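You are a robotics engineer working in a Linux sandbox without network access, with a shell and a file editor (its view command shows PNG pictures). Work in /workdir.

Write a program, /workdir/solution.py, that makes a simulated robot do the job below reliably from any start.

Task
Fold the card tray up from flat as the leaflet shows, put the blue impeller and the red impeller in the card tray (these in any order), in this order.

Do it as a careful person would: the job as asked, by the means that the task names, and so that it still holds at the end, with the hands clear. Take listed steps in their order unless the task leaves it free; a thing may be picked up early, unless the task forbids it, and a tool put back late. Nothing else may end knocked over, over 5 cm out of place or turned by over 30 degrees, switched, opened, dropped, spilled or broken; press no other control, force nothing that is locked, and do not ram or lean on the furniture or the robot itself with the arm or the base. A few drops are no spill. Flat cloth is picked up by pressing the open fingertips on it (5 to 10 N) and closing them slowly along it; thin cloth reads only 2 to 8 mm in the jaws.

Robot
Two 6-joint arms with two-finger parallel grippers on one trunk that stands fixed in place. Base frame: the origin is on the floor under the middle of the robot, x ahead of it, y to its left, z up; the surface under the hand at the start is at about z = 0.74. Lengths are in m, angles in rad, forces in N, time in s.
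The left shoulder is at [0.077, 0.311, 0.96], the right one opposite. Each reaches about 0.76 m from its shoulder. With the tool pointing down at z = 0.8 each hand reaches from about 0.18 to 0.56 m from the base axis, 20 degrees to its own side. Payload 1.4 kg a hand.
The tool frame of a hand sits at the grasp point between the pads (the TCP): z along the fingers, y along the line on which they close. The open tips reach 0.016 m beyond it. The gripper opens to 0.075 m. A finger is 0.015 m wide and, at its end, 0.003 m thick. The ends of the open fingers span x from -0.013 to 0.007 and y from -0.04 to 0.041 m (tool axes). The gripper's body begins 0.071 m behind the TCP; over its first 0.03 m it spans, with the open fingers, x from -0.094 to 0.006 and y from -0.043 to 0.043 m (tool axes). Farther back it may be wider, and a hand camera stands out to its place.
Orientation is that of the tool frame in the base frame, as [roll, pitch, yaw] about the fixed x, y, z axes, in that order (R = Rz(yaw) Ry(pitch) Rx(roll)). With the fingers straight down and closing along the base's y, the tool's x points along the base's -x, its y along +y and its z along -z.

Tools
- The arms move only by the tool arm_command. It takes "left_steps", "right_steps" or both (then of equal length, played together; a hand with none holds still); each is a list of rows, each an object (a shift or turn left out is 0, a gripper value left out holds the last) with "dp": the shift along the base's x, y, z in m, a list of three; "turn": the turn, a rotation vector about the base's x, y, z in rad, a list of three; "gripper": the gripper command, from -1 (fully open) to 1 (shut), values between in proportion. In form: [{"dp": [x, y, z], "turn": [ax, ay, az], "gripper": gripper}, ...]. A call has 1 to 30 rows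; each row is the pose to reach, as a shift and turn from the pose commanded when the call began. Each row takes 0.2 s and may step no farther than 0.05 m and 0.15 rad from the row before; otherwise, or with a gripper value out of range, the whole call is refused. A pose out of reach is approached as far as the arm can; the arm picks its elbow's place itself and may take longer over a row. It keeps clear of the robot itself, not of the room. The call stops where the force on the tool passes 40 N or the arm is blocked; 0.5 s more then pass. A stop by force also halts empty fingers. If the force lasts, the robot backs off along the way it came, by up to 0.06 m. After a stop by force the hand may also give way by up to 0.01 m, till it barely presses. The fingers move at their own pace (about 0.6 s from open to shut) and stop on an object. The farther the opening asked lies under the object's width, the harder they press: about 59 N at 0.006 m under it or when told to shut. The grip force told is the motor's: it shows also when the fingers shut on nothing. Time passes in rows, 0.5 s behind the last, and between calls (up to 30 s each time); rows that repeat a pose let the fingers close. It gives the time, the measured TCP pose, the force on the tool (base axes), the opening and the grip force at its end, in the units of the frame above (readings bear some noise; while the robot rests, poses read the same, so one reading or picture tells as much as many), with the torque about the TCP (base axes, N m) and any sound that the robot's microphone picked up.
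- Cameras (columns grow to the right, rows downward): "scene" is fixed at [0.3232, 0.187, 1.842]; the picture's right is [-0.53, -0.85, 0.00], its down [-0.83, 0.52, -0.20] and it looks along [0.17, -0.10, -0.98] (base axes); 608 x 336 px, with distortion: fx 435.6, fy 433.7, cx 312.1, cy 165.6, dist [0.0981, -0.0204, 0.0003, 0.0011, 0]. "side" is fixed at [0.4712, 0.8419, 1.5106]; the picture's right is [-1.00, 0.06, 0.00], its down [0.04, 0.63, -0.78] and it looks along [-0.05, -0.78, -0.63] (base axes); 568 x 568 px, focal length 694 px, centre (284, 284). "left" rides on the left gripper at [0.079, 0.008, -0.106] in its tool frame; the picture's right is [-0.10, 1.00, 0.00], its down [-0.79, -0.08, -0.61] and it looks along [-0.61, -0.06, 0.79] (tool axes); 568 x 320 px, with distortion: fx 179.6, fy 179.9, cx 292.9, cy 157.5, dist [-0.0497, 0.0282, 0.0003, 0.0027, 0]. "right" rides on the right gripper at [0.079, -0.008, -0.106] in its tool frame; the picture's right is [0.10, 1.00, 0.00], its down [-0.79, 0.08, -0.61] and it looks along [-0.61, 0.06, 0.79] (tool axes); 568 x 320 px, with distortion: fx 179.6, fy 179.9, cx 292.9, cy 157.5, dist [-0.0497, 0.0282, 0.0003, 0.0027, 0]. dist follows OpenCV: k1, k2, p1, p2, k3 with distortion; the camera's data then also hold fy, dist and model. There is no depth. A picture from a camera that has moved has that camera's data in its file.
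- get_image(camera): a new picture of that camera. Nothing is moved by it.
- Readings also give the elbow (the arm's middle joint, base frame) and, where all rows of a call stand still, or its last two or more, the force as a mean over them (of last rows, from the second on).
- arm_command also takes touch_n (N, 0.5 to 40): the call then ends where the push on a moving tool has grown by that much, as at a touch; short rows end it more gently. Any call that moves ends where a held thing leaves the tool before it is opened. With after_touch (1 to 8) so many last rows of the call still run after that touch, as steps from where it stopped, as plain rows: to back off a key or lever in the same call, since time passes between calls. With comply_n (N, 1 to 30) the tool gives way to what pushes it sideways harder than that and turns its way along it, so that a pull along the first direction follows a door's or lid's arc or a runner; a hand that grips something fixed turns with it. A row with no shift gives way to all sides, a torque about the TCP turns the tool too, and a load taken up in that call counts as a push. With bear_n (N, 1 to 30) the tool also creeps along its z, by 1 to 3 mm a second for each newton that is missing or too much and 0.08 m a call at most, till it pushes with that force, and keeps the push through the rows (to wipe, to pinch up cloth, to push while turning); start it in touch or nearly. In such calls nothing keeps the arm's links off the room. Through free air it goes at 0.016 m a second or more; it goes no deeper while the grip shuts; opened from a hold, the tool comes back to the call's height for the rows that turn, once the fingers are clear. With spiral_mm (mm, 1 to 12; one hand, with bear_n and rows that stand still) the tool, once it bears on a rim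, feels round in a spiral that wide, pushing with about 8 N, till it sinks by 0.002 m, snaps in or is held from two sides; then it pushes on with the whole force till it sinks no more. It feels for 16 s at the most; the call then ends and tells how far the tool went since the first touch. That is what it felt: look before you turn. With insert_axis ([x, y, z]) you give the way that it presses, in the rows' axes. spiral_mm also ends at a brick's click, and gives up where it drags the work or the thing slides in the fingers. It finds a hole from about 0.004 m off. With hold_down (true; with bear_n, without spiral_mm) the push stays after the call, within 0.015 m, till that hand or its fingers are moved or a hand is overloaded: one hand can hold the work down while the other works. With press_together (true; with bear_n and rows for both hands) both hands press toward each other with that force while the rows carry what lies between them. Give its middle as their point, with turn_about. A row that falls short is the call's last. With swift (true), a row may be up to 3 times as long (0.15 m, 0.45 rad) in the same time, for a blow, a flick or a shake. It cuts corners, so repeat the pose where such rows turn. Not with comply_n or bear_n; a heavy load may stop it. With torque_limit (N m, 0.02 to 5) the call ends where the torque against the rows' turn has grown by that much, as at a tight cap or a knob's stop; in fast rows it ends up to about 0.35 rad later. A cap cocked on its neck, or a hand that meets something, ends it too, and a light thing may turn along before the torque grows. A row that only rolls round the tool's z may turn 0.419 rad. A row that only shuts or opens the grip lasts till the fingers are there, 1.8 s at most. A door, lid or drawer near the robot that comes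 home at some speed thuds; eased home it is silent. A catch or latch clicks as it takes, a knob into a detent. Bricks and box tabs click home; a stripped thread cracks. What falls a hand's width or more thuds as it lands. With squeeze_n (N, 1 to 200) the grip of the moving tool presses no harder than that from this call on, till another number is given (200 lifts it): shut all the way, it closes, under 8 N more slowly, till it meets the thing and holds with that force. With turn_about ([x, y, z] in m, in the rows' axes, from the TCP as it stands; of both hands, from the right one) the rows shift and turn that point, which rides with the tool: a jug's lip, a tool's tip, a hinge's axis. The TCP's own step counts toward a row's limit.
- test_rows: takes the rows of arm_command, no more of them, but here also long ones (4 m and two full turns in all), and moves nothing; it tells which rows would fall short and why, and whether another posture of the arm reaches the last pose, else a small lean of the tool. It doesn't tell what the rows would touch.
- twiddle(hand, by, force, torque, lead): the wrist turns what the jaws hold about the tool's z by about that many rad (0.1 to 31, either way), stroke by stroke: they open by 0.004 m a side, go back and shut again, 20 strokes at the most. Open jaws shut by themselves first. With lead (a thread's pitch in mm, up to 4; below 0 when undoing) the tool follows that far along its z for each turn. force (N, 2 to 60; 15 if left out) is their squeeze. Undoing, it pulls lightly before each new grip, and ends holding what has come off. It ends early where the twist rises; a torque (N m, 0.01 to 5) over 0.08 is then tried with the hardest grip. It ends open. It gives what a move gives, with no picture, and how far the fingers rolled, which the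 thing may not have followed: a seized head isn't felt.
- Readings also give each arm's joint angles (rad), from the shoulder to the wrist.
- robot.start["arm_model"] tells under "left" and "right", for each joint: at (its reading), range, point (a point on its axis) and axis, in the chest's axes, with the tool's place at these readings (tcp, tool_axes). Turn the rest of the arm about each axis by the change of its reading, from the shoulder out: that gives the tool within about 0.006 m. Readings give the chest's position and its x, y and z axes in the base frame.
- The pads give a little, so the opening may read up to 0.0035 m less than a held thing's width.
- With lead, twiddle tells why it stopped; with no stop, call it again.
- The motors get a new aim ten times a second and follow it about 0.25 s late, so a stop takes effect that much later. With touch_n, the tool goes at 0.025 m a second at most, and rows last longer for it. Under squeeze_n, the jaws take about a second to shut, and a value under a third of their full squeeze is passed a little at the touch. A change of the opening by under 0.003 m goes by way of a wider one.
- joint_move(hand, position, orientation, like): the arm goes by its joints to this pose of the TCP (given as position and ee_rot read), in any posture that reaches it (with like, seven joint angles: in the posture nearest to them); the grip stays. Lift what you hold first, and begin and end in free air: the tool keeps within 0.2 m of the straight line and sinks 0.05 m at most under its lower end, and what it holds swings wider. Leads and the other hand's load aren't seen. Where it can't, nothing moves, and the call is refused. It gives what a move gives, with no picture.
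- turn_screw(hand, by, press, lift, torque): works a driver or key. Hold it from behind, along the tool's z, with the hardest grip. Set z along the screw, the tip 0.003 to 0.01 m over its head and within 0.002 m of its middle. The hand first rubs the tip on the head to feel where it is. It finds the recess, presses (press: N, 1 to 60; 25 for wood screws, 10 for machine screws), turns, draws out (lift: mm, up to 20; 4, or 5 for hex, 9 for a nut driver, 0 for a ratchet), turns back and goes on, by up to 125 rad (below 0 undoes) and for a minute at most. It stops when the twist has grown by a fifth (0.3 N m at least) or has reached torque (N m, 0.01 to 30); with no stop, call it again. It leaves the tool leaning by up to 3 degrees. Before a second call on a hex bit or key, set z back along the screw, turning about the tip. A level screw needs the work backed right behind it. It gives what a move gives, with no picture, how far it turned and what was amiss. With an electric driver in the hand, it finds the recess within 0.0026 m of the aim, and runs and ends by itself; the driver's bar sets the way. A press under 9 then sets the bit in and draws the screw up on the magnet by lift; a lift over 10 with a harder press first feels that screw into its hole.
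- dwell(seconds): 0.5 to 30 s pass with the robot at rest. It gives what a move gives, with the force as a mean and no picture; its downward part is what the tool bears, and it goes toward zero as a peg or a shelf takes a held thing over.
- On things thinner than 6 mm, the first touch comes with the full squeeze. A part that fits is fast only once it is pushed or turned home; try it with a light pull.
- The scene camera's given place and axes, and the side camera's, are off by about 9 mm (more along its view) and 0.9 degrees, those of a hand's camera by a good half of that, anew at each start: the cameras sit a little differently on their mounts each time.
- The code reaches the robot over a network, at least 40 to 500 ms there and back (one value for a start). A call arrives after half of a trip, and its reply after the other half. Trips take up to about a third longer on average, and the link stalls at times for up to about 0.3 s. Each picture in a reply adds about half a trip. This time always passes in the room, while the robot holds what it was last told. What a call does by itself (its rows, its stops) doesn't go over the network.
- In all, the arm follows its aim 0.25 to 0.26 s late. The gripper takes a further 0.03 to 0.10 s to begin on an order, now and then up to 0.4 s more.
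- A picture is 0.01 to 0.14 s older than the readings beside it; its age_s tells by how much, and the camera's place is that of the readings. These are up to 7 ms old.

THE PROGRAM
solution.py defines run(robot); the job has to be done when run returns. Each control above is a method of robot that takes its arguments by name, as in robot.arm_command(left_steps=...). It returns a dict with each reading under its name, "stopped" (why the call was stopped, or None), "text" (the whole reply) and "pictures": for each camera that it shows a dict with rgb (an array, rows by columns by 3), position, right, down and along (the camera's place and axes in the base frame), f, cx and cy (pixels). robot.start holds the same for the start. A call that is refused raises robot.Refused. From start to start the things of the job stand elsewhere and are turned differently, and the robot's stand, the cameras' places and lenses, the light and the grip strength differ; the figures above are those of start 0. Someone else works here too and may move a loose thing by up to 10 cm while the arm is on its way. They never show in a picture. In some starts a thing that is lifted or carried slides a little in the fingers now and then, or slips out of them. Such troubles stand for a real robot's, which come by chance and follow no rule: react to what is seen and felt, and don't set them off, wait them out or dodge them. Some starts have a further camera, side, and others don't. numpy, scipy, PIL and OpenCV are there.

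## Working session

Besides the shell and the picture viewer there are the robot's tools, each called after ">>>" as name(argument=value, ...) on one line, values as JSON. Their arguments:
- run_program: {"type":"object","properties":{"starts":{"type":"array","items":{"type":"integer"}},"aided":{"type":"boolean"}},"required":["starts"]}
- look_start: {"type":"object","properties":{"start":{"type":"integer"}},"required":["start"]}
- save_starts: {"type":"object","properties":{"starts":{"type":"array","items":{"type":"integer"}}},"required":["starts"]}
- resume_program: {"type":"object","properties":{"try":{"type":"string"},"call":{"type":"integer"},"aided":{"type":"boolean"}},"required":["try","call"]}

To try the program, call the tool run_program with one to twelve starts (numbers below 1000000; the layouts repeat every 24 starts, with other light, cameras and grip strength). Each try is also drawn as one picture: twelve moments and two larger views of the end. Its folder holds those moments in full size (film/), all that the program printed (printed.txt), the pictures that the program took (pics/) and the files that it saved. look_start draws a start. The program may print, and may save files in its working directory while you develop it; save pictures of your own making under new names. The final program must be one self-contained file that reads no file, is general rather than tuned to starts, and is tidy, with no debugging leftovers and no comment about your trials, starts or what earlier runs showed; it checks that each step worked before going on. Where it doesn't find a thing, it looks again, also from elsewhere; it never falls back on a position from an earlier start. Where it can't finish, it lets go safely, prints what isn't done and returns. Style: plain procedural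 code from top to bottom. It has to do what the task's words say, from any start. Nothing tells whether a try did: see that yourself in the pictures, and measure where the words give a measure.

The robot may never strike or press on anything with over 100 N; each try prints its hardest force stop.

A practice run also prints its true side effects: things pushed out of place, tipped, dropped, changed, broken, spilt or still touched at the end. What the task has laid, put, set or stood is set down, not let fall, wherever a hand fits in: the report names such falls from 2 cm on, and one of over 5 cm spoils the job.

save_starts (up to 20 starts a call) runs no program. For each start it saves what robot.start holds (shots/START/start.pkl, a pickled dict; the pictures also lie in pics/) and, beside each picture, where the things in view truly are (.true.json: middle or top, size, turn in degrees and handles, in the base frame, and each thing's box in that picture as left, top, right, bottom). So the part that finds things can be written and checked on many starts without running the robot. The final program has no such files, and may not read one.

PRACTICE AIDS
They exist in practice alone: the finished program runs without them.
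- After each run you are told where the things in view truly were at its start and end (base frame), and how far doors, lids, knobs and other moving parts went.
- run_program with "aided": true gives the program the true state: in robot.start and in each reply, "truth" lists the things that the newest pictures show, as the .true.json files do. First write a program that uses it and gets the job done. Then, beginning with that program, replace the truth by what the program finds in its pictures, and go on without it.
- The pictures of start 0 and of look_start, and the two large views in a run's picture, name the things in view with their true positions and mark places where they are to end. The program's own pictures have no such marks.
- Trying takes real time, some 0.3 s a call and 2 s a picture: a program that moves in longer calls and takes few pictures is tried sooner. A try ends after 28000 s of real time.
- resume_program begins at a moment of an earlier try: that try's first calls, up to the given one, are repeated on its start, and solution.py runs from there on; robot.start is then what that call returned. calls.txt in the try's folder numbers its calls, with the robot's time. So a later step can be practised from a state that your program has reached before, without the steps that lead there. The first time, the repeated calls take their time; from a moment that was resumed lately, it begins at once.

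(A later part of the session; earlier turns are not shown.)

```bash
cd /workdir; cat src/e_look.py src/f_paths.py
```

```text
# ---------------------------------------------------------------- looking

FINGER_TIPS = np.array([[0.0057, 0.0397, 0.016], [0.0057, -0.0397, 0.016]])
LOW_CORNER = FINGER_TIPS.mean(0)


def look(camera):
    reply = S['robot'].get_image(camera=camera)
    listen(reply)
    return make_view(camera, reply['pictures'][camera])


def spread_of(place=0.0, yaw=0.0, creases=0.0, camera=(0.0, 0.0)):
    return np.r_[place, place, yaw, np.zeros(12) + creases, [camera[0]] * 3, [camera[1]] * 3]


def find_blank(view):
    """The flat card anywhere in reach, with its end 0 toward the left; None if it does not show."""
    tray = search_tray(view, np.zeros(15), np.arange(0.24, 0.72, 0.015), np.arange(-0.36, 0.36, 0.015),
                       np.radians(np.arange(0, 180, 6)))
    tray, _, _, quality = fit_outline([view], tray, spread_of(0.03, 0.2, camera=(0.004, 0.001)), (8, 6, 4, 3, 3))
    return tray if quality > 0.55 else None


def viewing_place(hand, target, R, distance):
    """Where the tool has to be for the hand's camera to see the target well."""
    return target - apply(R, S['mount'][hand][0] + distance * np.array([-sind(24), 0, cosd(24)]))


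def viewpoints(hand, target, count):
    """Tool poses from which the hand sees the target, as unlike each other as can be, in a short round."""
    heading = np.degrees(np.arctan2(*(target - SHOULDER[hand])[1::-1]))
    yaw, pitch, roll = box_points((-75, -40, 0, 40, 75), (-12, 8, 28), (-28, 0, 28)).T
    R = facing(heading + yaw, pitch, roll)
    p = viewing_place(hand, target, R, 0.29)
    q = solve(hand, p, R)[0]
    good = np.flatnonzero((flight_room(hand, q) > 0.008) & (free_room(hand, p, R, 0.075) > 0.008))
    if not len(good):
        return []
    apart = np.linalg.norm((q[:, None] - q) * [1, 1, 1, 1, 1, 0.6], axis=-1)
    chosen = [min(good, key=lambda i: abs(yaw[i]) + abs(pitch[i] - 10) + abs(roll[i]))]
    while len(chosen) < min(count, len(good)):
        chosen.append(good[apart[good][:, chosen].min(1).argmax()])
    order = min(itertools.permutations(chosen[1:]), key=lambda rest: apart[[chosen[0], *rest[:-1]], rest].sum() if rest else 0)
    return [(p[i], R[i]) for i in [chosen[0], *order]]


def sight_blank(hand, view):
    """The camera's pose as the flat card shows it, relative to the card; None if the card does not show well."""
    tray, steps = S['tray'], np.arange(-0.06, 0.061, 0.008)
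    seen = search_tray(view, tray, tray[0] + steps, tray[1] + steps, tray[2] + np.radians(np.arange(-9, 10, 3)))
    seen, change, information, quality = fit_outline([view], seen, spread_of(camera=(0.012, 0.05)), (16, 12, 9, 6, 4, 3, 3))
    if quality < 0.6:
        return None
    camera, back = shifted(view, change), rot(2, -seen[2])
    doubt = np.linalg.inv(information + np.eye(6)) * 0.3 + np.diag([0.0005**2] * 3 + [0.002**2] * 3)
    return {'hand': hand, 'q': view['q'], 'p': back @ (camera['p'] - [seen[0], seen[1], 0]), 'R': back @ camera['R'],
            'weight': np.linalg.cholesky(np.linalg.inv(doubt)).T}


def tips_in_picture(hand, view, error):
    place, axes = S['mount'][hand]
    return project({**view, 'p': place + error[9:12], 'R': turn(error[12:15]) @ axes}, FINGER_TIPS)


def sight_fingers(hand, views):
    """The pixels of the two open fingertips: the ends of what is dark in every picture."""
    light = np.max([view['rgb'].mean(-1) for view in views], 0).astype(np.float32)
    pixels = []
    for expected in tips_in_picture(hand, views[0], S['error'][hand]):
        spots = expected + box_points(np.arange(-16, 16, 0.25), np.arange(-16, 16, 0.25), [0])[:, :2]
        values = sample(light, spots)
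        dark, bright = np.percentile(values, (3, 60))
        spots = spots[values < (dark + bright) / 2]
        if dark > 0.6 * bright:
            return None
        pixels.append(spots[np.argsort(spots[:, 1], kind='stable')[:160]].mean(0))
    return views[0], np.array(pixels)


def touch_card(hand):
    """Press the shut fingertips on the card's floor in several postures; gives the joint angles at each touch."""
    way = unit((S['tray'] - np.r_[SHOULDER[hand], np.zeros(12)])[:2])
    frame, touches = np.r_[S['tray'][:2] - 0.03 * way, np.arctan2(way[1], way[0])], []
    for R in (facing(-55, 15), facing(0, 28), facing(55, 15)):
        above, near, down, pressed = placed(frame, [key((0, 0, height), R, 0, LOW_CORNER * 1000, (0, 0, -press), rows) for
                                                    height, press, rows in ((70, 0, 1), (14, 0, 1), (-2, 0, 4), (2, 7, 4))])
        if free_room(hand, np.array([tool_place(above), tool_place(down)]), np.array([down['R']] * 2), 0).min() > 0.005:
            fly(hand, tool_place(above), above['R'], 0)
            play(hand, [near, down, pressed], step=0.025)
            touches.append(loaded_joints(hand))
            play(hand, [near, above], step=0.025)
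    park(hand)
    return np.reshape(touches, (-1, 6))


def fit_arms(sights, fingers, touches, guess):
    """Find the arms' errors and the card's pose that explain all sights and touches."""
    def unpack(x):
        return dict(zip(HANDS, x[:32].reshape(2, 16) * ARM_ERROR)), guess + x[32:] * [0.015, 0.015, 0.03]

    def misfit(x):
        errors, (u, v, yaw) = unpack(x)
        parts = [x]
        for hand in {sight['hand'] for sight in sights}:
            q, p, R, weight = (np.array([s[name] for s in sights if s['hand'] == hand]) for name in ('q', 'p', 'R', 'weight'))
            camera = camera_pose(hand, q, errors[hand])
            miss = np.c_[camera[0] - p @ rot(2, yaw).T - [u, v, 0], turn_between(rot(2, yaw) @ R, camera[1])]
            parts.append(apply(weight, miss).ravel())
            if fingers.get(hand):
                view, pixels = fingers[hand]
                parts.append((tips_in_picture(hand, view, errors[hand]) - pixels).ravel() / 0.5)
            if hand in touches:
                p, R = true_pose(hand, touches[hand], errors[hand])
                parts.append(((p + R @ LOW_CORNER)[:, 2] - TABLE - 0.003) / 0.001)
        return np.concatenate(parts)

    errors, S['tray'][:3] = unpack(least_squares(misfit, np.zeros(35), loss='soft_l1', f_scale=2, max_nfev=8).x)
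    S['error'].update(errors)


def survey(view):
    """Chart the table, the leaflet and the impellers from a picture of the scene camera."""
    leaflet = find_leaflet(view, S['tray'])
    if leaflet is not None:
        S['leaflet'] = leaflet
    for colour in COLOURS:
        found = find_impeller(view, colour, S['tray'], 0.65)
        if found:
            S['impeller'][colour] = found[0]
    map_table(view, S['tray'])


def calibrate():
    """Learn the errors of both arms and of the fixed cameras by looking at the flat card from many sides."""
    for hand in HANDS:
        park(hand)
    view = look('scene')
    before = find_blank(view)
    if before is None:
        before = find_blank(look(S['fixed'][-1]))
    if before is None:
        raise Trouble('the flat card is not to be seen')
    S['tray'] = before.copy()
    survey(view)
    sights, fingers = [], {}
    for hand in HANDS:
        views = []
        for p, R in viewpoints(hand, np.r_[S['tray'][:2], TABLE], 6):
            fly(hand, p, R, OPEN / 1000)
            views.append(look(hand))
            sights += filter(None, [sight_blank(hand, views[-1])])
            if len(views) == 1:
                fit_arms(sights, fingers, {}, before[:3])
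        fingers[hand] = views and sight_fingers(hand, views)
        park(hand)
    views = {camera: look(camera) for camera in S['fixed']}
    after, _, _, quality = fit_outline([views['scene']], before, spread_of(0.03, 0.2, camera=(0.004, 0.001)), (6, 4, 3, 3))
    still = quality > 0.55 and abs(rim_points(after) - rim_points(before)).max() < 0.005
    if not still or any(sum(sight['hand'] == hand for sight in sights) < 3 for hand in HANDS):
        return False
    fit_arms(sights, fingers, {}, before[:3])
    fit_arms(sights, fingers, {hand: touch_card(hand) for hand in HANDS}, before[:3])
    for camera in views:
        align_camera(camera, views[camera])
    locate()
    survey(look('scene'))
    return True


def align_camera(camera, view):
    """Correct a fixed camera's pose so that it sees the card where the hands see it."""
    tray, steps = S['tray'], np.arange(-0.05, 0.051, 0.006)
    seen = search_tray(view, tray, tray[0] + steps, tray[1] + steps, tray[2] + np.radians([-3, 0, 3]))
    first = np.r_[tray[:2] - seen[:2], np.zeros(4)]
    _, change, _, quality = fit_outline([shifted(view, first)], tray, spread_of(camera=(0.012, 0.016)), (8, 6, 4, 3, 3))
    if quality > 0.5:
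        S['error'][camera] += first + change
    elif camera != 'scene':
        S['fixed'] = ['scene']


def fit_creases(views, tray):
    """The tray's state near this one with all doubts settled, and the share of its outline that shows."""
    tray, trays = tray.copy(), [fit_outline([view], tray, spread_of(0.003, 0.012), (5, 3, 3))[0] for view in views]
    for creases, choices in S['doubt']:
        tray[creases] = scan_creases(views, trays, creases, choices)
        for each in trays:
            each[creases] = tray[creases]
    return fit_outline(views, tray, spread_of(0.005, 0.02, S['give'][3:]), (5, 3, 3))[::3]


def track_tray(views):
    """The tray's state in these pictures and how well it fits; it is sought farther off where it fits badly as believed."""
    belief, steps, spread = S['tray'], np.arange(-0.13, 0.131, 0.01), spread_of(0.015, 0.06)
    tray, quality = fit_creases(views, fit_outline(views, belief, spread)[0])
    for view in views:
        if quality < 0.7:
            found = search_tray(view, tray, belief[0] + steps, belief[1] + steps, belief[2] + np.radians(np.arange(-30, 31, 5)))
            found = fit_outline(views, found, spread)[0]
            if abs(rim_points(found) - rim_points(tray)).max() > 0.005:
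                found, better = fit_creases(views, np.r_[found[:3], belief[3:]])
                if better > quality + 0.05:
                    tray, quality = found, better
    return tray, quality


def doubt(creases, choices):
    """Have the next look tell which of these angles (degrees) the creases have taken."""
    S['doubt'].append((creases, choices))


def locate(hand=None):
    """Measure the tray and the impellers anew, with the fixed cameras and that hand's."""
    views = [look(camera) for camera in ([hand] if hand else []) + S['fixed']]
    tray, quality = track_tray(views)
    if quality < 0.35:
        raise Trouble('the tray is not to be seen')
    S['tray'], S['doubt'] = tray, []
    if hand:
        near, _, _, quality = fit_outline(views[:1], tray, spread_of(0.002, 0.012), (4, 3, 3))
        if quality > 0.4:
            S['tray'] = near
    for colour in COLOURS:
        found = find_impeller(views[1 if hand else 0], colour, S['impeller'].get(colour, S['tray']), 0.65)
        if found and found[1] > 0.6:
            S['impeller'][colour] = found[0]


# ---------------------------------------------------------------- hand paths
# Way points in the frame of one side of the tray: (n, t, height) in mm, angles in degrees.
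# A stance tells which hand works on which side, heading along t (face 1), against it (-1) or
# toward the tray's middle (0), with its fingertips pitched so far ahead, and where along the side.

Stance = collections.namedtuple('Stance', 'hand side face pitch t')
GRIP_DEPTH = 26
EAR_ANGLE, END_ANGLE = 83, 88  # how upright a wall is held while its ear, or an end, is folded
HOME = (90, 80, 99)  # the three creases of an end flap that is rolled in
FLAP_SHAPES = [HOME] + [(outer, *curl) for outer in range(3, 62, 7)
                        for curl in ((0, 0), (30, 0), (55, 0), (55, 40), (55, 62), (25, 70))]
CARRY = 84  # how high an impeller is carried


def along(stance, roll=0):
    """The hand rolled toward the tray's middle. The finger numbered like the face is the inner one."""
    return rot(1, -np.radians(roll)) @ facing(90 * stance.face, stance.pitch)


def inward(pitch, lean=0):
    return rot(0, -np.radians(lean)) @ facing(180, pitch)


def hover(stance, n, gap=OPEN, height=110):
    return key((n, stance.t if stance.face else 0, height), along(stance) if stance.face else inward(stance.pitch), gap)


def nip_path(stance, angle):
    """Press both open fingers down, the outer one just beyond a panel's edge, and close them to nip the panel."""
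    n, R = HALF_WIDTH + WALL_HEIGHT * cosd(angle) + 1.5 * sind(angle) + min(5 + angle / 4, 9), along(stance, -3)

    def at(height, apart, gap, press=0, share=1, rows=1):
        point = [n, stance.t, height] + R[:, 1] * stance.face * apart * (1 - share)
        return key(point, R, gap, pad(stance.face, apart * (1 - 2 * share)), (0, 0, -press), rows)

    press = [at(16 + angle, OPEN, OPEN), at(14, OPEN, OPEN), at(0, OPEN, OPEN, rows=3), at(0, OPEN, OPEN, 16, 0.4, 3)]
    return press, [at(0, 70, 55, 16, 0.4, 3)]


def prise_path(stance, n, span, top):
    """Roll the hand about its inner finger, which pins the card at n, so that the outer one lifts the panel."""
    def at(height, roll, gap, force=(0, 0, 0), rows=1):
        return key((n, stance.t, height), along(stance, roll), gap, pad(stance.face, span), force, rows)

    lift = [at(3, roll, span - 12, (-3, 0, -16)) for roll in [1, *np.arange(5, top, 5), top, top]]
    return lift, [at(5, top * 2 / 3, OPEN, rows=2), at(40, 0, OPEN)]


def pinch_path(stance, angle):
    """Straddle a sloping wall and close on it. Gives those two paths and the depth of the grip."""
    face, lean = stance.face, np.interp(angle, (33, 46, 63, 90), (25, 12, 12, -15))
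    R = along(stance, -lean)
    up, out = np.array([sind(lean), 0, cosd(lean)]), np.array([cosd(lean), 0, -sind(lean)])
    depth = min(GRIP_DEPTH, (WALL_HEIGHT * sind(angle) - 6 - 7 * sind(stance.pitch)) / cosd(lean))

    def needed(a):
        return (depth * max(sind(90 - lean - a), 0) + 3) / cosd(90 - lean - a)

    def outer(a, apart, gap, away=0, above=0, force=(0, 0, 0), rows=1):
        edge = np.array([HALF_WIDTH + WALL_HEIGHT * cosd(a) + 1.5 * sind(a), stance.t, 1.5 + WALL_HEIGHT * sind(a) - 1.5 * cosd(a)])
        return key(edge + away * out + above * up, R, gap, pad(-face, apart) + depth * up @ R, force, rows)

    wide = min(72, needed(angle) + 26)
    straddle = [outer(angle, wide, wide, 9, depth + 15), outer(angle, wide, wide, 9, 10), outer(angle, wide, wide, 9, rows=3),
                outer(angle, wide, wide, -2, rows=2)]
    close = [outer(angle, needed(angle) + 4, needed(angle) + 4, -2, rows=2)]
    close += [outer(a, needed(a), needed(a) - 3, force=(0, 0, -5)) for a in np.linspace(angle, 90 - lean, 7)[1:]]
    return straddle, close + [outer(90 - lean, 3, 0, force=(0, 0, -5), rows=4)], depth


def wall_key(stance, angle, depth=GRIP_DEPTH, gap=0, press=0, above=0, rows=1):
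    """A wall held between the fingers at this angle; the tip is on its crease."""
    tip = pad() - (WALL_HEIGHT - depth) * along(stance)[2]
    return key((HALF_WIDTH, stance.t, 1.5 + above), along(stance, angle - 90), gap, tip, (0, 0, -press), rows)


def clamp_key(stance, angle=END_ANGLE, gap=0, press=0, above=0, rows=1):
    """A side wall held from the end of the tray; the stance's t tells which wall."""
    sign, up = np.sign(stance.t), WALL_HEIGHT - GRIP_DEPTH + above
    point = (55, sign * (HALF_WIDTH + up * cosd(angle)), 1.5 + up * sind(angle))
    return key(point, inward(stance.pitch, sign * (90 - angle)), gap, force=(0, 0, -press), rows=rows)


def ear_path(stance, wall, ear):
    """The inner finger swings an ear in while the fingers open round its wall; they then squeeze it toward that wall.

    Places are those of the inner finger: along the wall from the ear's crease, and inward from the wall."""
    sign = np.sign(stance.t)
    axes = np.array([[1, 0, 0], [0, -sign * sind(wall), cosd(wall)], [0, sign * cosd(wall), sind(wall)]]).T

    def at(x, y, gap, force=(0, 0), rows=1, height=22):
        return key([EAR_CREASE, sign * HALF_WIDTH, 1.5] + axes @ [x, y, height], inward(stance.pitch, sign * (90 - wall)),
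                   gap, pad(sign, gap), axes[:, :2] @ force, rows)

    behind = -25 + 58 * sind(min(ear, 0))
    push = [at(37, behind, 0, height=80), at(37, behind, 0), at(37, -20, 0)]
    for x, y in ((37, -12), (37, -4), (36, 4), (35, 11), (33, 18), (30, 24), (25, 30), (18, 35), (9, 38), (0, 39)):
        push.append(at(x, y, y + 24, 0.9 * unit(np.array([-y - 8, x - 8]))))
    squeeze = [at(-9, 40, 63, (-0.8, -0.3)), at(-18, 38, 50, (-0.8, -0.5), 2), at(-32, 30, 31.5, (-0.6, 0), 3),
               at(-44, 22.5, 24, (-0.5, 0), 2), at(-44, 22.5, 24, (-0.5, 0), 7)]
    leave = [at(-30, 38, 39.5, rows=2), at(-15, 47, 47, (0, 0.5), 2), at(-8, 54, 53, (0, 1), 2),
             at(-8, 68, 67, (0, 1), 2), at(-8, 66, OPEN, rows=2), at(-8, 66, OPEN, height=80)]
    return push, squeeze, leave


def flap_key(stance, n, height, finger, force=(0, 0), roll=-25, gap=50, rows=1):
    return key((n, stance.t, height), along(stance, roll), gap, pad(finger * stance.face, gap), (force[0], 0, force[1]), rows)


def tipped(k, pivot, lift):
    """A way point of the holding hand with the tray tipped about its edge at n = pivot, the far flap's edge so high."""
    R, edge = rot(1, lift / (pivot + FLAP_END)), np.array([pivot / 1000, 0, 0])
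    return {**k, 'p': edge + R @ (k['p'] - edge), 'R': R @ k['R']}


def swing_key(stance, angle, radius, roll=-25, gap=50):
    """The outer finger bears on the end flap from below, so far from the flap's crease."""
    return flap_key(stance, OUTER_CREASE + radius * cosd(angle), 1.5 + radius * sind(angle), -1,
                    (-1.2 * sind(angle) - 0.3, 1.2 * cosd(angle)), roll, gap)


def scoop_path(stance):
    """The outer finger goes under the end flap of the tipped tray; then it swings the flap up and lets it spring back."""
    under = [flap_key(stance, n, height, -1, roll=-35, gap=70) for n, height in ((240, 45), (232, 14), (192, 14))]
    swing = [swing_key(stance, angle, radius) for angle, radius in ((25, 95), (40, 94), (55, 92), (70, 92))]
    return under, swing + [flap_key(stance, 96, 92, -1, (-2, 0), rows=4), flap_key(stance, 150, 100, -1, (-0.5, 0)),
                           flap_key(stance, 195, 112, -1), flap_key(stance, 214, 112, 1)]


def roll_path(stance, curled):
    """Bring the end flap up, over the ears and down inside with the inner finger.

    A flap that is curled from an earlier attempt is raised by the outer finger instead."""
    if curled:
        up = [flap_key(stance, n, height, -1, roll=-35, gap=70) for n, height in ((185, 80), (172, 20), (142, 18))]
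        up += [swing_key(stance, angle, 45, -35, 70) for angle in (40, 60, 80, 90)]
        return up + [flap_key(stance, 98, 46, -1, (-2.5, 0), roll, gap, 3) for roll, gap in ((-35, 55), (-18, 46), (-4, 44))]
    return [flap_key(stance, 214, 112, 1), flap_key(stance, 210, 58, 1), flap_key(stance, 172, 66, 1, (-0.8, 0)),
            flap_key(stance, 135, 86, 1, (-1.6, 0.4)), flap_key(stance, 100, 93, 1, (-2, 0)),
            flap_key(stance, 78, 87, 1, (-3, -1.2)), flap_key(stance, 63, 71, 1, (-1.2, -2.8)),
            flap_key(stance, 58, 52, 1, (-1.2, -2), -14, rows=3), flap_key(stance, 60, 37, 1, (-2, -1.8), -5, 50, 3)]


def tuck_path(stance):
    """Pinch the rolled end leaning in, which lifts its tabs over the floor; then wipe down it, so that they enter their slots."""
    def at(n, height, roll, gap, force=(0, 0), rows=5):
        return {**flap_key(stance, n, height, 1, force, roll, gap, rows), 'gap': gap / 1000 if gap > 20 else 0}

    lean = [at(67, 27, 6, 48, (-1, -1), 3), at(75, 22, 15, 40, rows=3)]
    lift = [at(80, 22, 15, 30), at(86, 23, 10, 18), at(89.5, 24, 0, 9)]
    wipe = [at(89.5, height, 0, 9, (0, -force), 4) for height, force in ((26, 0), (24, 4), (20, 8), (16, 8), (12, 8), (14, 0))]
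    return lean, lift, wipe, [at(79, 16, 0, 30, rows=3), at(79, 85, 0, 30, rows=1)]


def seat_path(stance, press):
    """Press on the rolled end with the shut fingers, so that its tabs go into their slots."""
    def at(height, force=0, rows=1):
        return key((94, stance.t, height), inward(stance.pitch), 0, force=(0, 0, -force), rows=rows)
    return [at(92), at(72), at(62, rows=3), at(62, press / 2, 3), at(62, press, 3), at(62, press, 2)], [at(64, rows=2), at(92)]


def stem_key(heading, pitch, height=0, gap=0, rows=1):
    """An impeller held by its stem, in a frame at its foot, so far above the table."""
    behind = rot(2, np.radians(heading))[:, 0] * (pitch - 45) / 4
    return key(behind + (37 + height) * UP, facing(heading, pitch), gap, LOW_CORNER * 1000, rows=rows)
```

```bash
cd /workdir; cat src/z_debug.py | head -190; cat dev/tr.sh dev/steps.sh; bash dev/steps.sh 055 2>/dev/null | grep -A30 start15 | head -50
```

```text
# ================================================================ development only
import pickle, time, traceback
np.set_printoptions(precision=3, suppress=True, linewidth=220)
LOG = []
TRACE = open('trace.txt', 'w')
SHORT = {'front wall': 'F', 'back wall': 'B', 'left front ear': 'lf', 'left back ear': 'lb', 'right front ear': 'rf', 'right back ear': 'rb', 'left outer wall': 'Lo', 'left wall top': 'Lt', 'left inner wall': 'Li', 'right outer wall': 'Ro', 'right wall top': 'Rt', 'right inner wall': 'Ri'}


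def truth_state(things, near):
    d = {x['name']: x for x in things or []}
    if 'card tray' not in d:
        return None
    c = d['card tray']
    a = np.radians(c['yaw'])
    if 'card tray right outer wall' in d and 'card tray left outer wall' in d:
        v = np.array(d['card tray right outer wall']['pivot']) - d['card tray left outer wall']['pivot']
        a = np.arctan2(v[1], v[0])
    a = near + (a - near + np.pi / 2) % np.pi - np.pi / 2
    x = np.r_[c['centre'][:2], a, np.full(12, np.nan)]
    for name, t in d.items():
        if 'now' not in t:
            continue
        u, v, _ = (np.array(t['centre'] if 'ear' not in name else t['pivot']) - c['centre']) @ rot(2, a)
        end = 0 if u > 0 else 2
        if 'ear' in name: i = EAR[(end, int(np.sign(u * v)))]
        elif 'outer' in name: i = OUTER[end]
        elif 'top' in name: i = TOP[end]
        elif 'inner' in name: i = INNER[end]
        else: i = WALL[1 if ((np.array(t['pivot']) - c['centre']) @ rot(2, a))[1] > 0 else 3]
        x[i] = np.radians(t['now'])
    return x


def tray_text(x):
    if x is None:
        return ''
    a = ['%d' % round(v) if np.isfinite(v) else '?' for v in np.degrees(x[3:])]
    return '@%.0f,%.0f,%.1f W %s/%s E0 %s/%s E2 %s/%s F0 %s/%s/%s F2 %s/%s/%s' % (x[0] * 1000, x[1] * 1000, np.degrees(x[2]), *a[:6], a[6], a[8], a[10], a[7], a[9], a[11])


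def snapshot():
    return pickle.loads(pickle.dumps({k: tuple(v) if k == 'holder' and v else v for k, v in S.items() if k not in ('robot', 'reply', 'clutter', 'inside')}))


class Recorder:
    def __init__(self, robot):
        self.robot, self.start, self.Refused, self.calls, self.truth, self.clock = robot, robot.start, robot.Refused, 0, robot.start.get('truth'), robot.start['clock']

    def __getattr__(self, name):
        def call(**kw):
            r = getattr(self.robot, name)(**kw)
            self.calls += 1
            self.clock = r.get('clock', self.clock)
            self.truth = (self.truth or []) + (r.get('truth') or []) if name == 'get_image' else r.get('truth')
            LOG.append({'call': self.calls, 'name': name, 'reply': r, 'S': snapshot(), 'kw': kw, 'cpu': time.process_time(), 'wall': time.time()})
            extra = [l for l in r['text'].split('\n') if not l.startswith(('left_', 'right_', 'chest', 'clock', 'right joints', 'left joints', 'truth', 'stops so far', 'picture'))]
            if extra and name != 'get_image':
                print('   **', str(extra)[:230], file=TRACE)
            return r
        return call


def true_tray():
    return truth_state(S['robot'].truth, S['tray'][2])


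def traced(name, after=None):
    inner = globals()[name]

    def outer(*args, **kw):
        result = inner(*args, **kw)
        after(result, *args, **kw)
        return result
    globals()[name] = outer


def say(*words):
    print('#%d t%.0f' % (S['robot'].calls, S['robot'].clock), *words, flush=True, file=TRACE)


def played(_, hand, keys, *a, **kw):
    import inspect
    k = keys[-1]
    p, R = tool_now(hand)
    back = rot(2, -S['tray'][2])
    J, w = jacobian(hand, S['now'][hand], k['tip']), 1 / (STICTION * STIFFNESS)
    F = np.linalg.lstsq(J.T * w[:, None], STIFFNESS * (S['sent'][hand] - S['now'][hand] - S['lead'][hand]) * w, rcond=None)[0]
    f = inspect.stack()[2]
    say(hand[0], f.function, 'to', np.round(back @ (k['p'] - [*S['tray'][:2], TABLE]) * 1000).astype(int), 'err', np.round(back @ (p + R @ k['tip'] - k['p']) * 1000).astype(int),
        'F', np.round(back @ F).astype(int), 'gap %.1f/%.0f' % (finger_gap(hand) * 1000, S['reply'][hand + '_finger_force']), tray_text(true_tray()))


traced('play', played)
def sent(_, hand, *a, **kw):
    import inspect
    if inspect.stack()[2].function == 'pick':
        say('settled', np.round((tool_now(hand)[0] - true_pose(hand, S['aim'][hand])[0]) * 1000), 'gap %.1f' % (finger_gap(hand) * 1000))


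traced('send', sent)
traced('sight_blank', lambda r, hand, view: say('sight', hand, r is not None))
traced('fit_arms', lambda r, *a: say('arms', tray_text(S['tray']), 'true', tray_text(true_tray())[:18], '\n   ', np.round(S['error']['left'] / ARM_ERROR, 1), '\n   ', np.round(S['error']['right'] / ARM_ERROR, 1)))
traced('survey', lambda r, *a: say('survey', S['leaflet'], S['impeller'], S['error']['scene'], S['error']['side']))
MARKS, LOOKS, RESUME = [], [], None
USE_TRUTH = False
real_track = track_tray


def track_tray(views):
    guess, changed, quality = S['tray'].copy(), list(S['doubt']), 1
    truth = true_tray()
    if truth is None or not USE_TRUTH:
        tray, quality = real_track(views)
    else:
        tray = np.where(np.isnan(truth), guess, truth)
        tray[:3] += S['offset']
        near, _, _, quality = fit_outline(views[:1], tray, spread_of(0.004, 0.02), (6, 4, 3, 3))
        tray = near if quality > 0.4 else tray
    LOOKS.append({'call': S['robot'].calls, 'count': len(views), 'guess': guess, 'changed': changed, 'truth': truth, 'tray': tray})
    if truth is not None:
        S.setdefault('offset', tray[:3] - truth[:3])
        d = tray - truth - np.r_[S['offset'], np.zeros(12)]
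        say('LOOK q%.2f' % quality, np.round(d[:3] * [1000, 1000, 57.3]).astype(int), {i: (int(np.degrees(tray[i])), int(np.degrees(truth[i]))) for i in range(3, 15) if abs(d[i]) > 0.12}, '| true', tray_text(truth))
    else:
        say('LOOK q%.2f' % quality, tray_text(tray))
    return tray, quality


traced('best_pose', lambda r, start, grip, needs: say('best_pose', grip[0], np.round(r[0] * [1000, 1000, 57.3]), round(r[1] * 1000)))
traced('fly', lambda r, hand, *a: say('fly', hand, tray_text(true_tray())))
traced('find_impeller', lambda r, view, colour, *a: r and r[1] < 0.75 and say('impeller', colour, r))
traced('gauge_impeller', lambda r, view, colour, near: say('close look', colour, r and (np.round((r[0] - near) * 1000), round(float(r[1]), 2))))
traced('set_down', lambda r, *a: say('set down', a))
plain_persist = persist


def persist(name, step, *details):
    def marked(*a):
        MARKS.append((S['robot'].calls, name, snapshot()))
        say('==== STEP', name)
        try:
            ok = step(*a)
        except Trouble as t:
            say('TROUBLE', t, [f.name for f in traceback.extract_tb(t.__traceback__)][1:])
            raise
        say('==== ->', ok)
        return ok
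    marked.__name__ = step.__name__
    if name not in S['done']:
        plain_persist(name, marked, *details)
        if name == STOP_AFTER:
            raise Trouble('stop')


STOP_AFTER = None
plain_begin = begin


def begin(robot):
    if RESUME is None:
        return plain_begin(robot)
    import base64, zlib
    S.clear()
    S.update(pickle.loads(zlib.decompress(base64.b64decode(RESUME))), robot=robot)
    robot.calls = S.pop('calls')
    S.setdefault('doubt', [])
    S.setdefault('give', np.full(15, 0.04))
    S['done'].add('calibrated')
    S['holder'] = S['holder'] and Stance(*S['holder'])
    note({**S.pop('last reply'), **robot.start})


plain_run = run


def run(robot):
    t0 = time.time()
    try:
        plain_run(Recorder(robot))
    except SystemExit:
        pass
    except Exception:
        traceback.print_exc()
    finally:
        print('t %.0f' % S['robot'].clock, len(S['done']), {k: v for k, v in S['tried'].items() if v > 1})
        say('end; wall %.0f s, cpu %.0f s' % (time.time() - t0, time.process_time()), time.strftime('%H:%M:%S'))
        pickle.dump({'log': LOG, 'start': robot.start, 'maps': {k: S.get(k) for k in ('clutter', 'inside')}, 'S': snapshot(), 'marks': MARKS, 'looks': LOOKS}, open('log.pkl', 'wb'))
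# tr.sh RUN from to  : trace lines with calls in range
awk -v a=$2 -v b=$3 '/^#/{n=substr($1,2)+0} n>=a && n<=b' /workdir/runs/$1*/trace.txt | grep -v "^    \[\|sight\| impeller " | sed 's/ F0 0\/0\/0//g; s/ F2 0\/0\/0//g; s/ E0 0\/0//g; s/ E2 0\/0//g; s/\[ */[/g; s/  */ /g; s/move to //' | cut -c1-${4:-170}
for d in /workdir/runs/$1*; do echo -n "$(basename $d): "; grep "STEP\|TROUBLE" $d/trace.txt | sed "s/ t[0-9]* ==== STEP//; s/ t[0-9]* TROUBLE.*/!/; s/[(),' ]//g; s/^#\([0-9]*\)/\1:/" | tr '\n' ' '; echo; done
055_start15: 0:calibrated 55:up1 66:up1 74:fetch 86:up3 98:up3 106:wall3 106:! 110:wall3 110:! 111:wall3 111:! 112:wall3 112:! 113:wall3 113:! 
055_start16: 0:calibrated 56:up1 69:up1 78:up1 87:up1 96:fetch 108:up3 122:up3 131:wall3 151:wall1 171:ear23 194:ear21 218:ear03 242:ear01 266:end0 285:end2 318:blue 332:blue 348:red 
055_start17: 0:calibrated 56:up3 69:up3 78:wall3 93:up1 107:up1 116:up1 125:up1 134:up1 143:wall1 161:ear23 184:ear21 208:ear03 232:ear01 256:end0 284:end2 323:blue 342:red 
055_start18: 0:calibrated 49:up1 62:up1 71:up1 80:fetch 92:up3 105:up3 107:! 112:up3 125:wall3 144:wall1 164:ear23 188:ear21 212:ear03 236:ear01 260:end0 288:end2 318:blue 337:red 352:! 356:red 366:! 370:red 381:red 
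055_start19: 0:calibrated 56:up3 70:up3 79:up3 88:wall3 95:! 100:wall3 118:up1 132:up1 141:up1 150:up1 159:up1 168:wall1 181:ear23 204:ear21 228:ear03 252:ear01 276:end0 298:end2 328:blue 347:red 
055_start20: 0:calibrated 56:up3 70:up3 79:up3 88:wall3 94:! 99:wall3 116:up1 129:up1 138:up1 147:up1 156:up1 165:wall1 178:ear23 201:ear21 225:ear03 249:ear01 273:end0 295:end2 334:blue 349:! 353:blue 369:red 387:! 392:red 
055_start9: 0:calibrated 49:up3 60:up3 74:up3 83:up3 92:wall3 106:up1 120:up1 129:up1 138:up1 147:up1 156:wall1 169:ear23 192:ear21 216:ear03 240:ear01 264:end0 292:end2 331:blue 350:red 
```

```bash
cd /workdir; bash dev/tr.sh 055_start15 74 113 220; grep -n "" runs/055_start15/calls.txt | sed -n 74,90p | cut -c1-260
```

```text
#74 t134 LOOK q0.99 [1 0 0] {} | true @435,-92,87.4 W 28/0
#74 t134 ==== -> True
#74 t134 ==== STEP fetch
#74 t134 best_pose Stance(hand='left', side=1, face=1, pitch=15, t=0) [410. -80. 97.] 17
#74 t134 best_pose Stance(hand='right', side=1, face=-1, pitch=27, t=0) [433. -92. 88.] 20
#74 t134 best_pose Stance(hand='right', side=1, face=-1, pitch=27, t=0) [410. -100. 69.] 17
#75 t138 r [0 136 57] err [1 -1 4] F [2 -2 -5] gap 44.7/0 @435,-92,87.4 W 28/0
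#76 t140 r [0 111 29] err [-1 1 -2] F [0 0 1] gap 44.7/0 @436,-92,87.4 W 28/0
 ** ['stopped in row 6 (right hand): the held thing left the tool; the commanded pose is now the measured one']
#78 t144 r [0 87 53] err [0 6 -4] F [-1 0 -3] gap 8.6/14 @451,-95,86.2 W 40/1
#79 t147 r [0 87 53] err [1 -7 9] F [2 -2 -11] gap 2.1/59 @451,-94,86.5 W 60/1
#80 t148 r [0 62 1] err [2 -17 10] F [1 1 -2] gap 2.1/58 @456,-91,87.1 W 75/1
#81 t149 r [0 62 1] err [4 -15 11] F [0 1 -1] gap 2.1/58 @456,-91,87.1 W 66/1
#82 t151 r slide to [11 81 1] err [0 -18 10] F [1 2 -1] gap 2.1/58 @437,-103,69.4 W 64/1
#83 t152 r [0 62 1] err [-5 4 -7] F [-1 1 3] gap 49.9/0 @444,-106,70.1 W 35/1
#84 t154 r [0 80 110] err [-6 6 -7] F [-1 -1 3] gap 74.9/0 @444,-106,70.1 W 35/1
#86 t154 LOOK q1.00 [0 -1 -1] {} | true @444,-106,70.1 W 35/1
#86 t154 ==== -> True
#86 t154 ==== STEP ('up', 3)
#88 t158 fly right @444,-106,70.1 W 35/1
#90 t158 LOOK q1.00 [0 -1 0] {} | true @444,-106,70.1 W 35/1
#91 t160 r [0 -125 16] err [-1 1 -3] F [0 0 1] gap 74.9/0 @444,-106,70.1 W 35/1
#92 t162 r [0 -80 2] err [-1 0 0] F [0 0 -15] gap 74.6/0 @444,-106,70.1 W 35/1
#93 t164 r [0 -83 2] err [-1 -3 0] F [0 0 -17] gap 58.2/13 @447,-107,70.1 W 35/1
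 ** ['stopped in row 11 (right hand): the arm was blocked; the commanded pose is now the measured one']
#95 t169 r [0 -64 40] err [-4 9 -9] F [0 -1 1] gap 74.9/0 @443,-105,70.0 W 35/19
#96 t170 r [0 -80 110] err [-3 9 -11] F [-1 -1 3] gap 74.9/0 @443,-105,70.0 W 35/19
#98 t170 LOOK q1.00 [0 0 0] {} | true @443,-105,70.0 W 35/19
#98 t170 ==== -> False
#98 t170 ==== STEP ('up', 3)
#99 t172 r [0 -125 37] err [-4 9 -15] F [0 -1 2] gap 74.9/0 @443,-105,70.0 W 35/19
#100 t174 r [0 -80 2] err [-3 7 1] F [1 -1 -19] gap 74.4/0 @443,-105,70.0 W 35/19
#101 t176 r [0 -83 2] err [-3 2 0] F [1 0 -18] gap 57.7/0 @443,-105,70.0 W 35/19
 ** ['stopped in row 11 (right hand): the arm was blocked; the commanded pose is now the measured one']
#103 t181 r [0 -60 40] err [-4 9 -10] F [0 -1 1] gap 74.9/0 @441,-106,70.4 W 35/32
#104 t182 r [0 -80 110] err [-3 9 -9] F [0 -1 1] gap 74.9/0 @441,-106,70.4 W 35/32
#106 t182 LOOK q0.99 [0 0 0] {} | true @441,-106,70.4 W 35/32
#106 t182 ==== -> True
#106 t182 ==== STEP ('wall', 3)
#106 t182 TROUBLE no hand reaches the wall ['crease_wall']
#109 t189 fly right @441,-106,70.0 W ?/? E0 ?/? F0 ?/?/?
#110 t189 LOOK q1.00 [1 0 0] {} | true @441,-106,70.0 W ?/? E0 ?/? F0 ?/?/?
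#110 t189 ==== STEP ('wall', 3)
#110 t189 TROUBLE no hand reaches the wall ['crease_wall']
#111 t189 LOOK q1.00 [1 0 0] {} | true @441,-106,70.0 W ?/? E0 ?/? F0 ?/?/?
#111 t189 ==== STEP ('wall', 3)
#111 t189 TROUBLE no hand reaches the wall ['crease_wall']
#112 t189 LOOK q1.00 [1 0 0] {} | true @441,-106,70.0 W ?/? E0 ?/? F0 ?/?/?
#112 t189 ==== STEP ('wall', 3)
#112 t189 TROUBLE no hand reaches the wall ['crease_wall']
#113 t189 LOOK q1.00 [0 0 0] {} | true @441,-106,70.0 W ?/? E0 ?/? F0 ?/?/?
#113 t189 ==== STEP ('wall', 3)
#113 t189 TROUBLE no hand reaches the wall ['crease_wall']
#113 t189 end; wall 252 s, cpu 10 s 01:26:35
74:74 134.6 s get_image
75:75 137.8 s arm_command
76:76 139.9 s arm_command
77:77 141.7 s arm_command
78:78 143.9 s arm_command
79:79 146.6 s arm_command
80:80 147.8 s arm_command
81:81 148.8 s arm_command
82:82 151.0 s arm_command
83:83 152.5 s arm_command
84:84 154.2 s arm_command
85:85 154.3 s get_image
86:86 154.5 s get_image
87:87 156.9 s arm_command
88:88 157.8 s joint_move
89:89 157.8 s get_image
90:90 158.0 s get_image
```

```bash
cd /workdir/dev; cat t_stop.py; cat ../src/a_kin.py | sed -n 1,166p
```

```text
from load import *
load(globals(),True)
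name,L=logs(sys.argv[1])[0]
for c in sys.argv[2:]:
    l=[x for x in L['log'] if x['call']==int(c)][0];p=[x for x in L['log'] if x['call']<int(c) and x['name']!='get_image'][-1]
    hand='left' if 'left_steps' in l['kw'] else 'right';r=l['reply'];restore(globals(),L,l)
    print(c,r['stopped'] and r['stopped'][:70],r[hand+'_ft_force'],r[hand+'_wrist_torque'],'gap',r[hand+'_finger_gap'],'dt %.1f'%(r['clock']-p['reply']['clock']),'rows',len(l['kw'][hand+'_steps']))
    print('  q',np.array(S['now'][hand]),'spare %.0f'%(solve(hand,*read_pose(hand,r))[1]*1000),'herr',S['height error'][hand])
    P,R=true_pose(hand,S['now'][hand]);g=r[hand+'_finger_gap']*1000;back=rot(2,-S['tray'][2]);o=np.r_[S['tray'][:2],TABLE]
    print('  tips',[np.round(back@(P+R@pad(f,g)/1000-o)*1000) for f in(1,-1)])
    m,rad=hand_balls(P,R,np.array(g/1000));print('  balls',np.c_[(m-o)@back.T*1000,rad*1000].round().astype(int)[2:].tolist())
    print('  dz',[round(s['dp'][2]*1000) for s in l['kw'][hand+'_steps']])
"""Fold the card tray as the leaflet shows, then put both impellers into it.

Lengths are in metres and angles in radians, except in the hand paths, which
are written in millimetres and degrees in the frame of one side of the tray.
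"""
import collections
import itertools
import re

import cv2
import numpy as np
from scipy.ndimage import map_coordinates
from scipy.optimize import least_squares
from scipy.spatial.transform import Rotation

HANDS = ('left', 'right')
COLOURS = ('blue', 'red')
OTHER = {'left': 'right', 'right': 'left'}
TABLE = 0.74
UP = np.array([0.0, 0.0, 1.0])

S = {}  # all that the program knows about the robot and the things


class Trouble(Exception):
    """A step did not go as it should."""


# ---------------------------------------------------------------- the arms

SHOULDER = {'left': np.array([0.06, 0.3, 0.96]), 'right': np.array([0.06, -0.3, 0.96])}
UPPER_ARM, FOREARM, FOREARM_BEND = 0.264, np.hypot(0.245, 0.06), np.arctan2(0.06, 0.245)
LINKS = np.array([[0, 0, 0], [0.02, 0, 0], [0, 0, 0.264], [0.245, 0, 0.06], [0, 0, -0.074], [0, 0, 0]])
AXES = (2, 1, 1, 1, 0, 2)
ZERO = np.array([0, 0, np.pi / 2, np.pi / 2, 0, 0])
WRIST = np.array([-0.044, 0, -0.1663])  # in the tool frame
DOWN = np.diag([-1.0, 1.0, -1.0])
LOW = np.array([-2.5, -1.5359, 0.0349, -1.5359, -1.5359, -2.0595])
HIGH = np.array([2.5, 2.0595, 3.0543, 1.5359, 1.5359, 2.0595])
STIFFNESS = np.array([80, 80, 80, 10, 10, 10.0])
STICTION = np.array([0.005, 0.015, 0.010, 0.009, 0.008, 0.008])
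SAG = np.array([0, 0.0007, 0.0003, 0.009, 0.009, 0])  # bending that the motors don't read, rad per N m
MASSES = ((1, (0, 0, 0.13), 1.47), (2, (0.12, 0, 0.055), 0.98), (3, (0, 0, -0.05), 0.47),
          (4, (0, 0, -0.01), 0.4), (5, (0, 0, -0.07), 0.7))
# Errors of an arm: joint offsets, place of its foot, shift and turn of its camera, share of sag.
ARM_ERROR = np.array([0.02] * 3 + [0.035] * 3 + [0.003] * 3 + [0.005, 0.004, 0.006] + [0.008] * 3 + [0.3])


def sind(a):
    return np.sin(np.radians(a))


def cosd(a):
    return np.cos(np.radians(a))


def unit(v):
    return v / (np.linalg.norm(v, axis=-1, keepdims=True) + 1e-12)


def rot(axis, angle):
    c, s = np.cos(angle), np.sin(angle)
    i, j = (axis + 1) % 3, (axis + 2) % 3
    R = np.zeros(np.shape(angle) + (3, 3))
    R[..., axis, axis], R[..., i, i], R[..., j, j], R[..., i, j], R[..., j, i] = 1, c, c, -s, s
    return R


def turn(vector):
    return Rotation.from_rotvec(vector).as_matrix()


def turn_between(R0, R1):
    return Rotation.from_matrix(R1 @ np.swapaxes(R0, -1, -2)).as_rotvec()


def apply(R, v):
    return (R @ np.asarray(v, float)[..., None])[..., 0]


def facing(yaw, pitch, roll=0):
    """Fingers down, the hand heading along yaw with its tips pitched ahead (degrees)."""
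    return rot(2, np.radians(yaw)) @ rot(1, -np.radians(pitch)) @ rot(0, np.radians(roll)) @ DOWN


def links(hand, q):
    """Place and axes of each joint, and last of the tool."""
    p, R, frames = SHOULDER[hand], np.eye(3), []
    for j in range(6):
        p = p + R @ LINKS[j]
        R = R @ rot(AXES[j], q[..., j] - ZERO[j])
        frames.append((p, R))
    return frames + [(p - R @ DOWN @ WRIST, R @ DOWN)]


def solve(hand, p, R, least_spare=0.0):
    """Joint angles for a tool pose, and the length that the arm has to spare."""
    w = p + R @ WRIST - SHOULDER[hand]
    yaw = np.arctan2(w[..., 1], w[..., 0])
    M = rot(2, -yaw) @ R @ DOWN
    pitch = np.arctan2(M[..., 0, 2], M[..., 2, 2])
    r = np.hypot(w[..., 0], w[..., 1]) - 0.02 + 0.074 * np.sin(pitch)
    z = w[..., 2] + 0.074 * np.cos(pitch)
    spare = UPPER_ARM + FOREARM - np.hypot(r, z)
    d = UPPER_ARM + FOREARM - np.maximum(spare, least_spare)
    lift = np.arctan2(r, z) - np.arccos(np.clip((UPPER_ARM**2 + d * d - FOREARM**2) / (2 * UPPER_ARM * d), -1, 1))
    elbow = np.arccos(np.clip((d * d - UPPER_ARM**2 - FOREARM**2) / (2 * UPPER_ARM * FOREARM), -1, 1)) + FOREARM_BEND
    q = [yaw, lift, elbow, pitch - lift - elbow + np.pi,
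         -np.arcsin(np.clip(M[..., 1, 2], -1, 1)), np.arctan2(M[..., 1, 0], M[..., 1, 1])]
    return np.stack(q, -1), spare


def jacobian(hand, q, tip):
    frames = links(hand, q)
    point = frames[6][0] + frames[6][1] @ tip
    return np.array([np.cross(R[:, axis], point - p) for (p, R), axis in zip(frames, AXES)]).T


def joint_error(hand, q, error):
    """How far the joints truly stand from their readings."""
    frames = links(hand, q)
    weight = np.zeros(q.shape)
    for link, centre, mass in MASSES:
        for j in range(1, min(link, 4) + 1):
            lever = frames[link][0] + frames[link][1] @ centre - frames[j][0]
            axis = frames[j][1][..., AXES[j]]
            weight[..., j] += 9.81 * mass * (axis[..., 1] * lever[..., 0] - axis[..., 0] * lever[..., 1])
    return error[:6] + (1 + error[15]) * SAG * weight


def true_pose(hand, q, error=None):
    error = S['error'][hand] if error is None else error
    p, R = links(hand, q + joint_error(hand, q, error))[6]
    return p + error[6:9], R


def true_joints(hand, p, R):
    """The readings at which the tool truly has this pose."""
    error = S['error'][hand]
    q, spare = solve(hand, p - error[6:9], R, 0.0015)
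    q = q - joint_error(hand, q, error)
    if np.any(spare < -0.015) or np.any(q < LOW) or np.any(q > HIGH):
        raise Trouble(f'the {hand} hand cannot reach there')
    return q


def read_pose(hand, reply):
    return np.array(reply[hand + '_position']), Rotation.from_euler('xyz', reply[hand + '_ee_rot']).as_matrix()


def hand_balls(p, R, gap):
    """Balls that cover a hand: their middles and radii."""
    balls = np.array([[-2, 0, 10, 7], [-2, 0, 10, 7], [-20, 6, -30, 22], [-20, -6, -30, 22],
                      [-84, 36, -83, 14], [-84, -36, -83, 14], [-4, 36, -83, 14], [-4, -36, -83, 14],
                      [82, 0, -110, 20], [-44, 0, -120, 42], [-44, 0, -180, 45]]) / 1000
    opening = np.multiply.outer(gap, np.outer([0.5, -0.5, 0.5, -0.5] + [0] * 7, [0, 1, 0]))
    return p[..., None, :] + (balls[:, :3] + opening) @ np.swapaxes(R, -1, -2), balls[:, 3]


def arm_balls(hand, q, gap):
    frames = links(hand, q)
    middles, radii = hand_balls(*true_pose(hand, q), gap)
    arm = np.concatenate([np.linspace(frames[j][0], frames[j + 1][0], n) for j, n in ((1, 7), (2, 7), (3, 2))])
    return np.concatenate([middles, arm]), np.concatenate([radii, np.full(len(arm), 0.05)])
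```

```bash
cd /workdir/dev; python3 t_stop.py 055_start15 76 77 78 79 93 94 95 96 2>&1 | cut -c1-220 | head -70
```

```text
76 None [-0.3, 0.7, -1.6] [0.0, -0.01, -0.03] gap 0.0447 dt 2.1 rows 7
  q [ 0.673  0.357  2.544 -0.393  0.11   0.953] spare 306 herr 0.00035101487153402466
  tips [array([ -1., 104.,   9.]), array([-1., 63., 27.])]
  balls [[-5, 130, 51, 22], [-4, 78, 75, 22], [28, 169, 118, 14], [29, 103, 147, 14], [-43, 153, 85, 14], [-43, 88, 115, 14], [-132, 114, 86, 20], [-24, 142, 146, 42], [-51, 164, 195, 45]]
  dz [-12, -23, -26, -29, -33, -29, -24]
77 stopped in row 6 (right hand): the held thing left the tool; the comma [1.1, -1.6, 0.5] [0.04, -0.14, -0.03] gap 0.0088 dt 1.8 rows 12
  q [ 0.693  0.311  2.554 -0.438  0.062  0.958] spare 308 herr 0.00035101487153402466
  tips [array([ 7., 76., 36.]), array([ 7., 68., 40.])]
  balls [[3, 105, 76, 22], [3, 87, 86, 22], [35, 165, 131, 14], [34, 103, 166, 14], [-36, 147, 98, 14], [-37, 85, 133, 14], [-125, 109, 101, 20], [-18, 141, 160, 42], [-46, 167, 206, 45]]
  dz [-7, -13, -25, -14, -8, -5, -2, 0, 0, 0, 0, 0]
78 None [-1.9, 1.5, 3.4] [0.05, -0.29, -0.06] gap 0.0086 dt 2.2 rows 8
  q [ 0.669  0.301  2.528 -0.309  0.12   0.962] spare 302 herr 0.00035101487153402466
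  tips [array([-1., 88., 29.]), array([-1., 80., 32.])]
  balls [[-5, 114, 72, 22], [-5, 95, 80, 22], [28, 169, 131, 14], [29, 103, 160, 14], [-44, 153, 98, 14], [-43, 87, 127, 14], [-132, 112, 100, 20], [-24, 141, 159, 42], [-51, 162, 208, 45]]
  dz [-11, -21, -18, -16, -16, -16, -16, -16]
79 None [-1.0, -1.2, 6.8] [0.0, -0.36, -0.08] gap 0.0021 dt 2.7 rows 7
  q [ 0.663  0.278  2.521 -0.323  0.091  0.969] spare 301 herr 0.00035101487153402466
  tips [array([-0., 72., 42.]), array([-0., 71., 43.])]
  balls [[-4, 100, 83, 22], [-4, 88, 90, 22], [29, 160, 138, 14], [29, 96, 171, 14], [-42, 144, 106, 14], [-43, 80, 139, 14], [-131, 106, 109, 20], [-23, 135, 168, 42], [-51, 159, 216, 45]]
  dz [0, 0, 0, 0, 0, 0, 0]
93 None [2.9, 0.0, 17.8] [0.08, 0.59, 0.01] gap 0.0582 dt 1.7 rows 3
  q [0.313 1.077 1.074 0.86  0.239 0.925] spare 44 herr 0.00035101487153402466
  tips [array([ -2., -63.,   1.]), array([  -2., -121.,   -2.])]
  balls [[5, -59, 50, 22], [5, -129, 47, 22], [54, -61, 118, 14], [54, -133, 114, 14], [-24, -61, 98, 14], [-23, -133, 94, 14], [-114, -98, 101, 20], [6, -99, 142, 42], [-9, -102, 200, 45]]
  dz [3, 4, 4]
94 stopped in row 11 (right hand): the arm was blocked; the commanded pos [-0.1, -0.6, 1.4] [0.01, -0.02, -0.05] gap 0.0528 dt 3.3 rows 11
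  q [ 0.549  0.719  2.046 -0.391 -0.364  0.962] spare 196 herr -0.0014179772702159062
  tips [array([  0., -64.,   7.]), array([   0., -101.,   44.])]
  balls [[6, -25, 38, 22], [7, -71, 84, 22], [54, 26, 83, 14], [55, -25, 134, 14], [-23, 11, 69, 14], [-23, -40, 119, 14], [-113, -13, 97, 20], [6, 18, 127, 42], [-10, 59, 168, 45]]
  dz [1, 7, 8, 7, 6, 4, 1, -2, -5, -13, -13]
95 None [-5.9, -1.4, 0.0] [-0.02, -0.01, -0.01] gap 0.0749 dt 2.1 rows 7
  q [0.32  0.984 1.129 0.886 0.24  0.928] spare 50 herr -0.0014179772702159062
  tips [array([ -4., -47.,  31.]), array([  -2., -122.,   28.])]
  balls [[3, -43, 81, 22], [4, -130, 77, 22], [51, -52, 148, 14], [53, -124, 145, 14], [-26, -53, 128, 14], [-25, -125, 125, 14], [-115, -91, 130, 20], [4, -90, 172, 42], [-12, -93, 230, 45]]
  dz [5, -5, -6, -2, 3, 7, 11]
96 None [-1.0, 0.4, -0.7] [-0.01, -0.05, 0.05] gap 0.0749 dt 1.2 rows 3
  q [0.337 0.861 1.075 1.061 0.237 0.915] spare 44 herr -0.0014179772702159062
  tips [array([ -4., -35., 101.]), array([  -2., -109.,   98.])]
  balls [[3, -30, 151, 22], [5, -117, 147, 22], [51, -39, 218, 14], [53, -111, 215, 14], [-26, -40, 197, 14], [-24, -112, 195, 14], [-115, -78, 200, 20], [4, -77, 242, 42], [-11, -80, 300, 45]]
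  dz [30, 60, 84]
```

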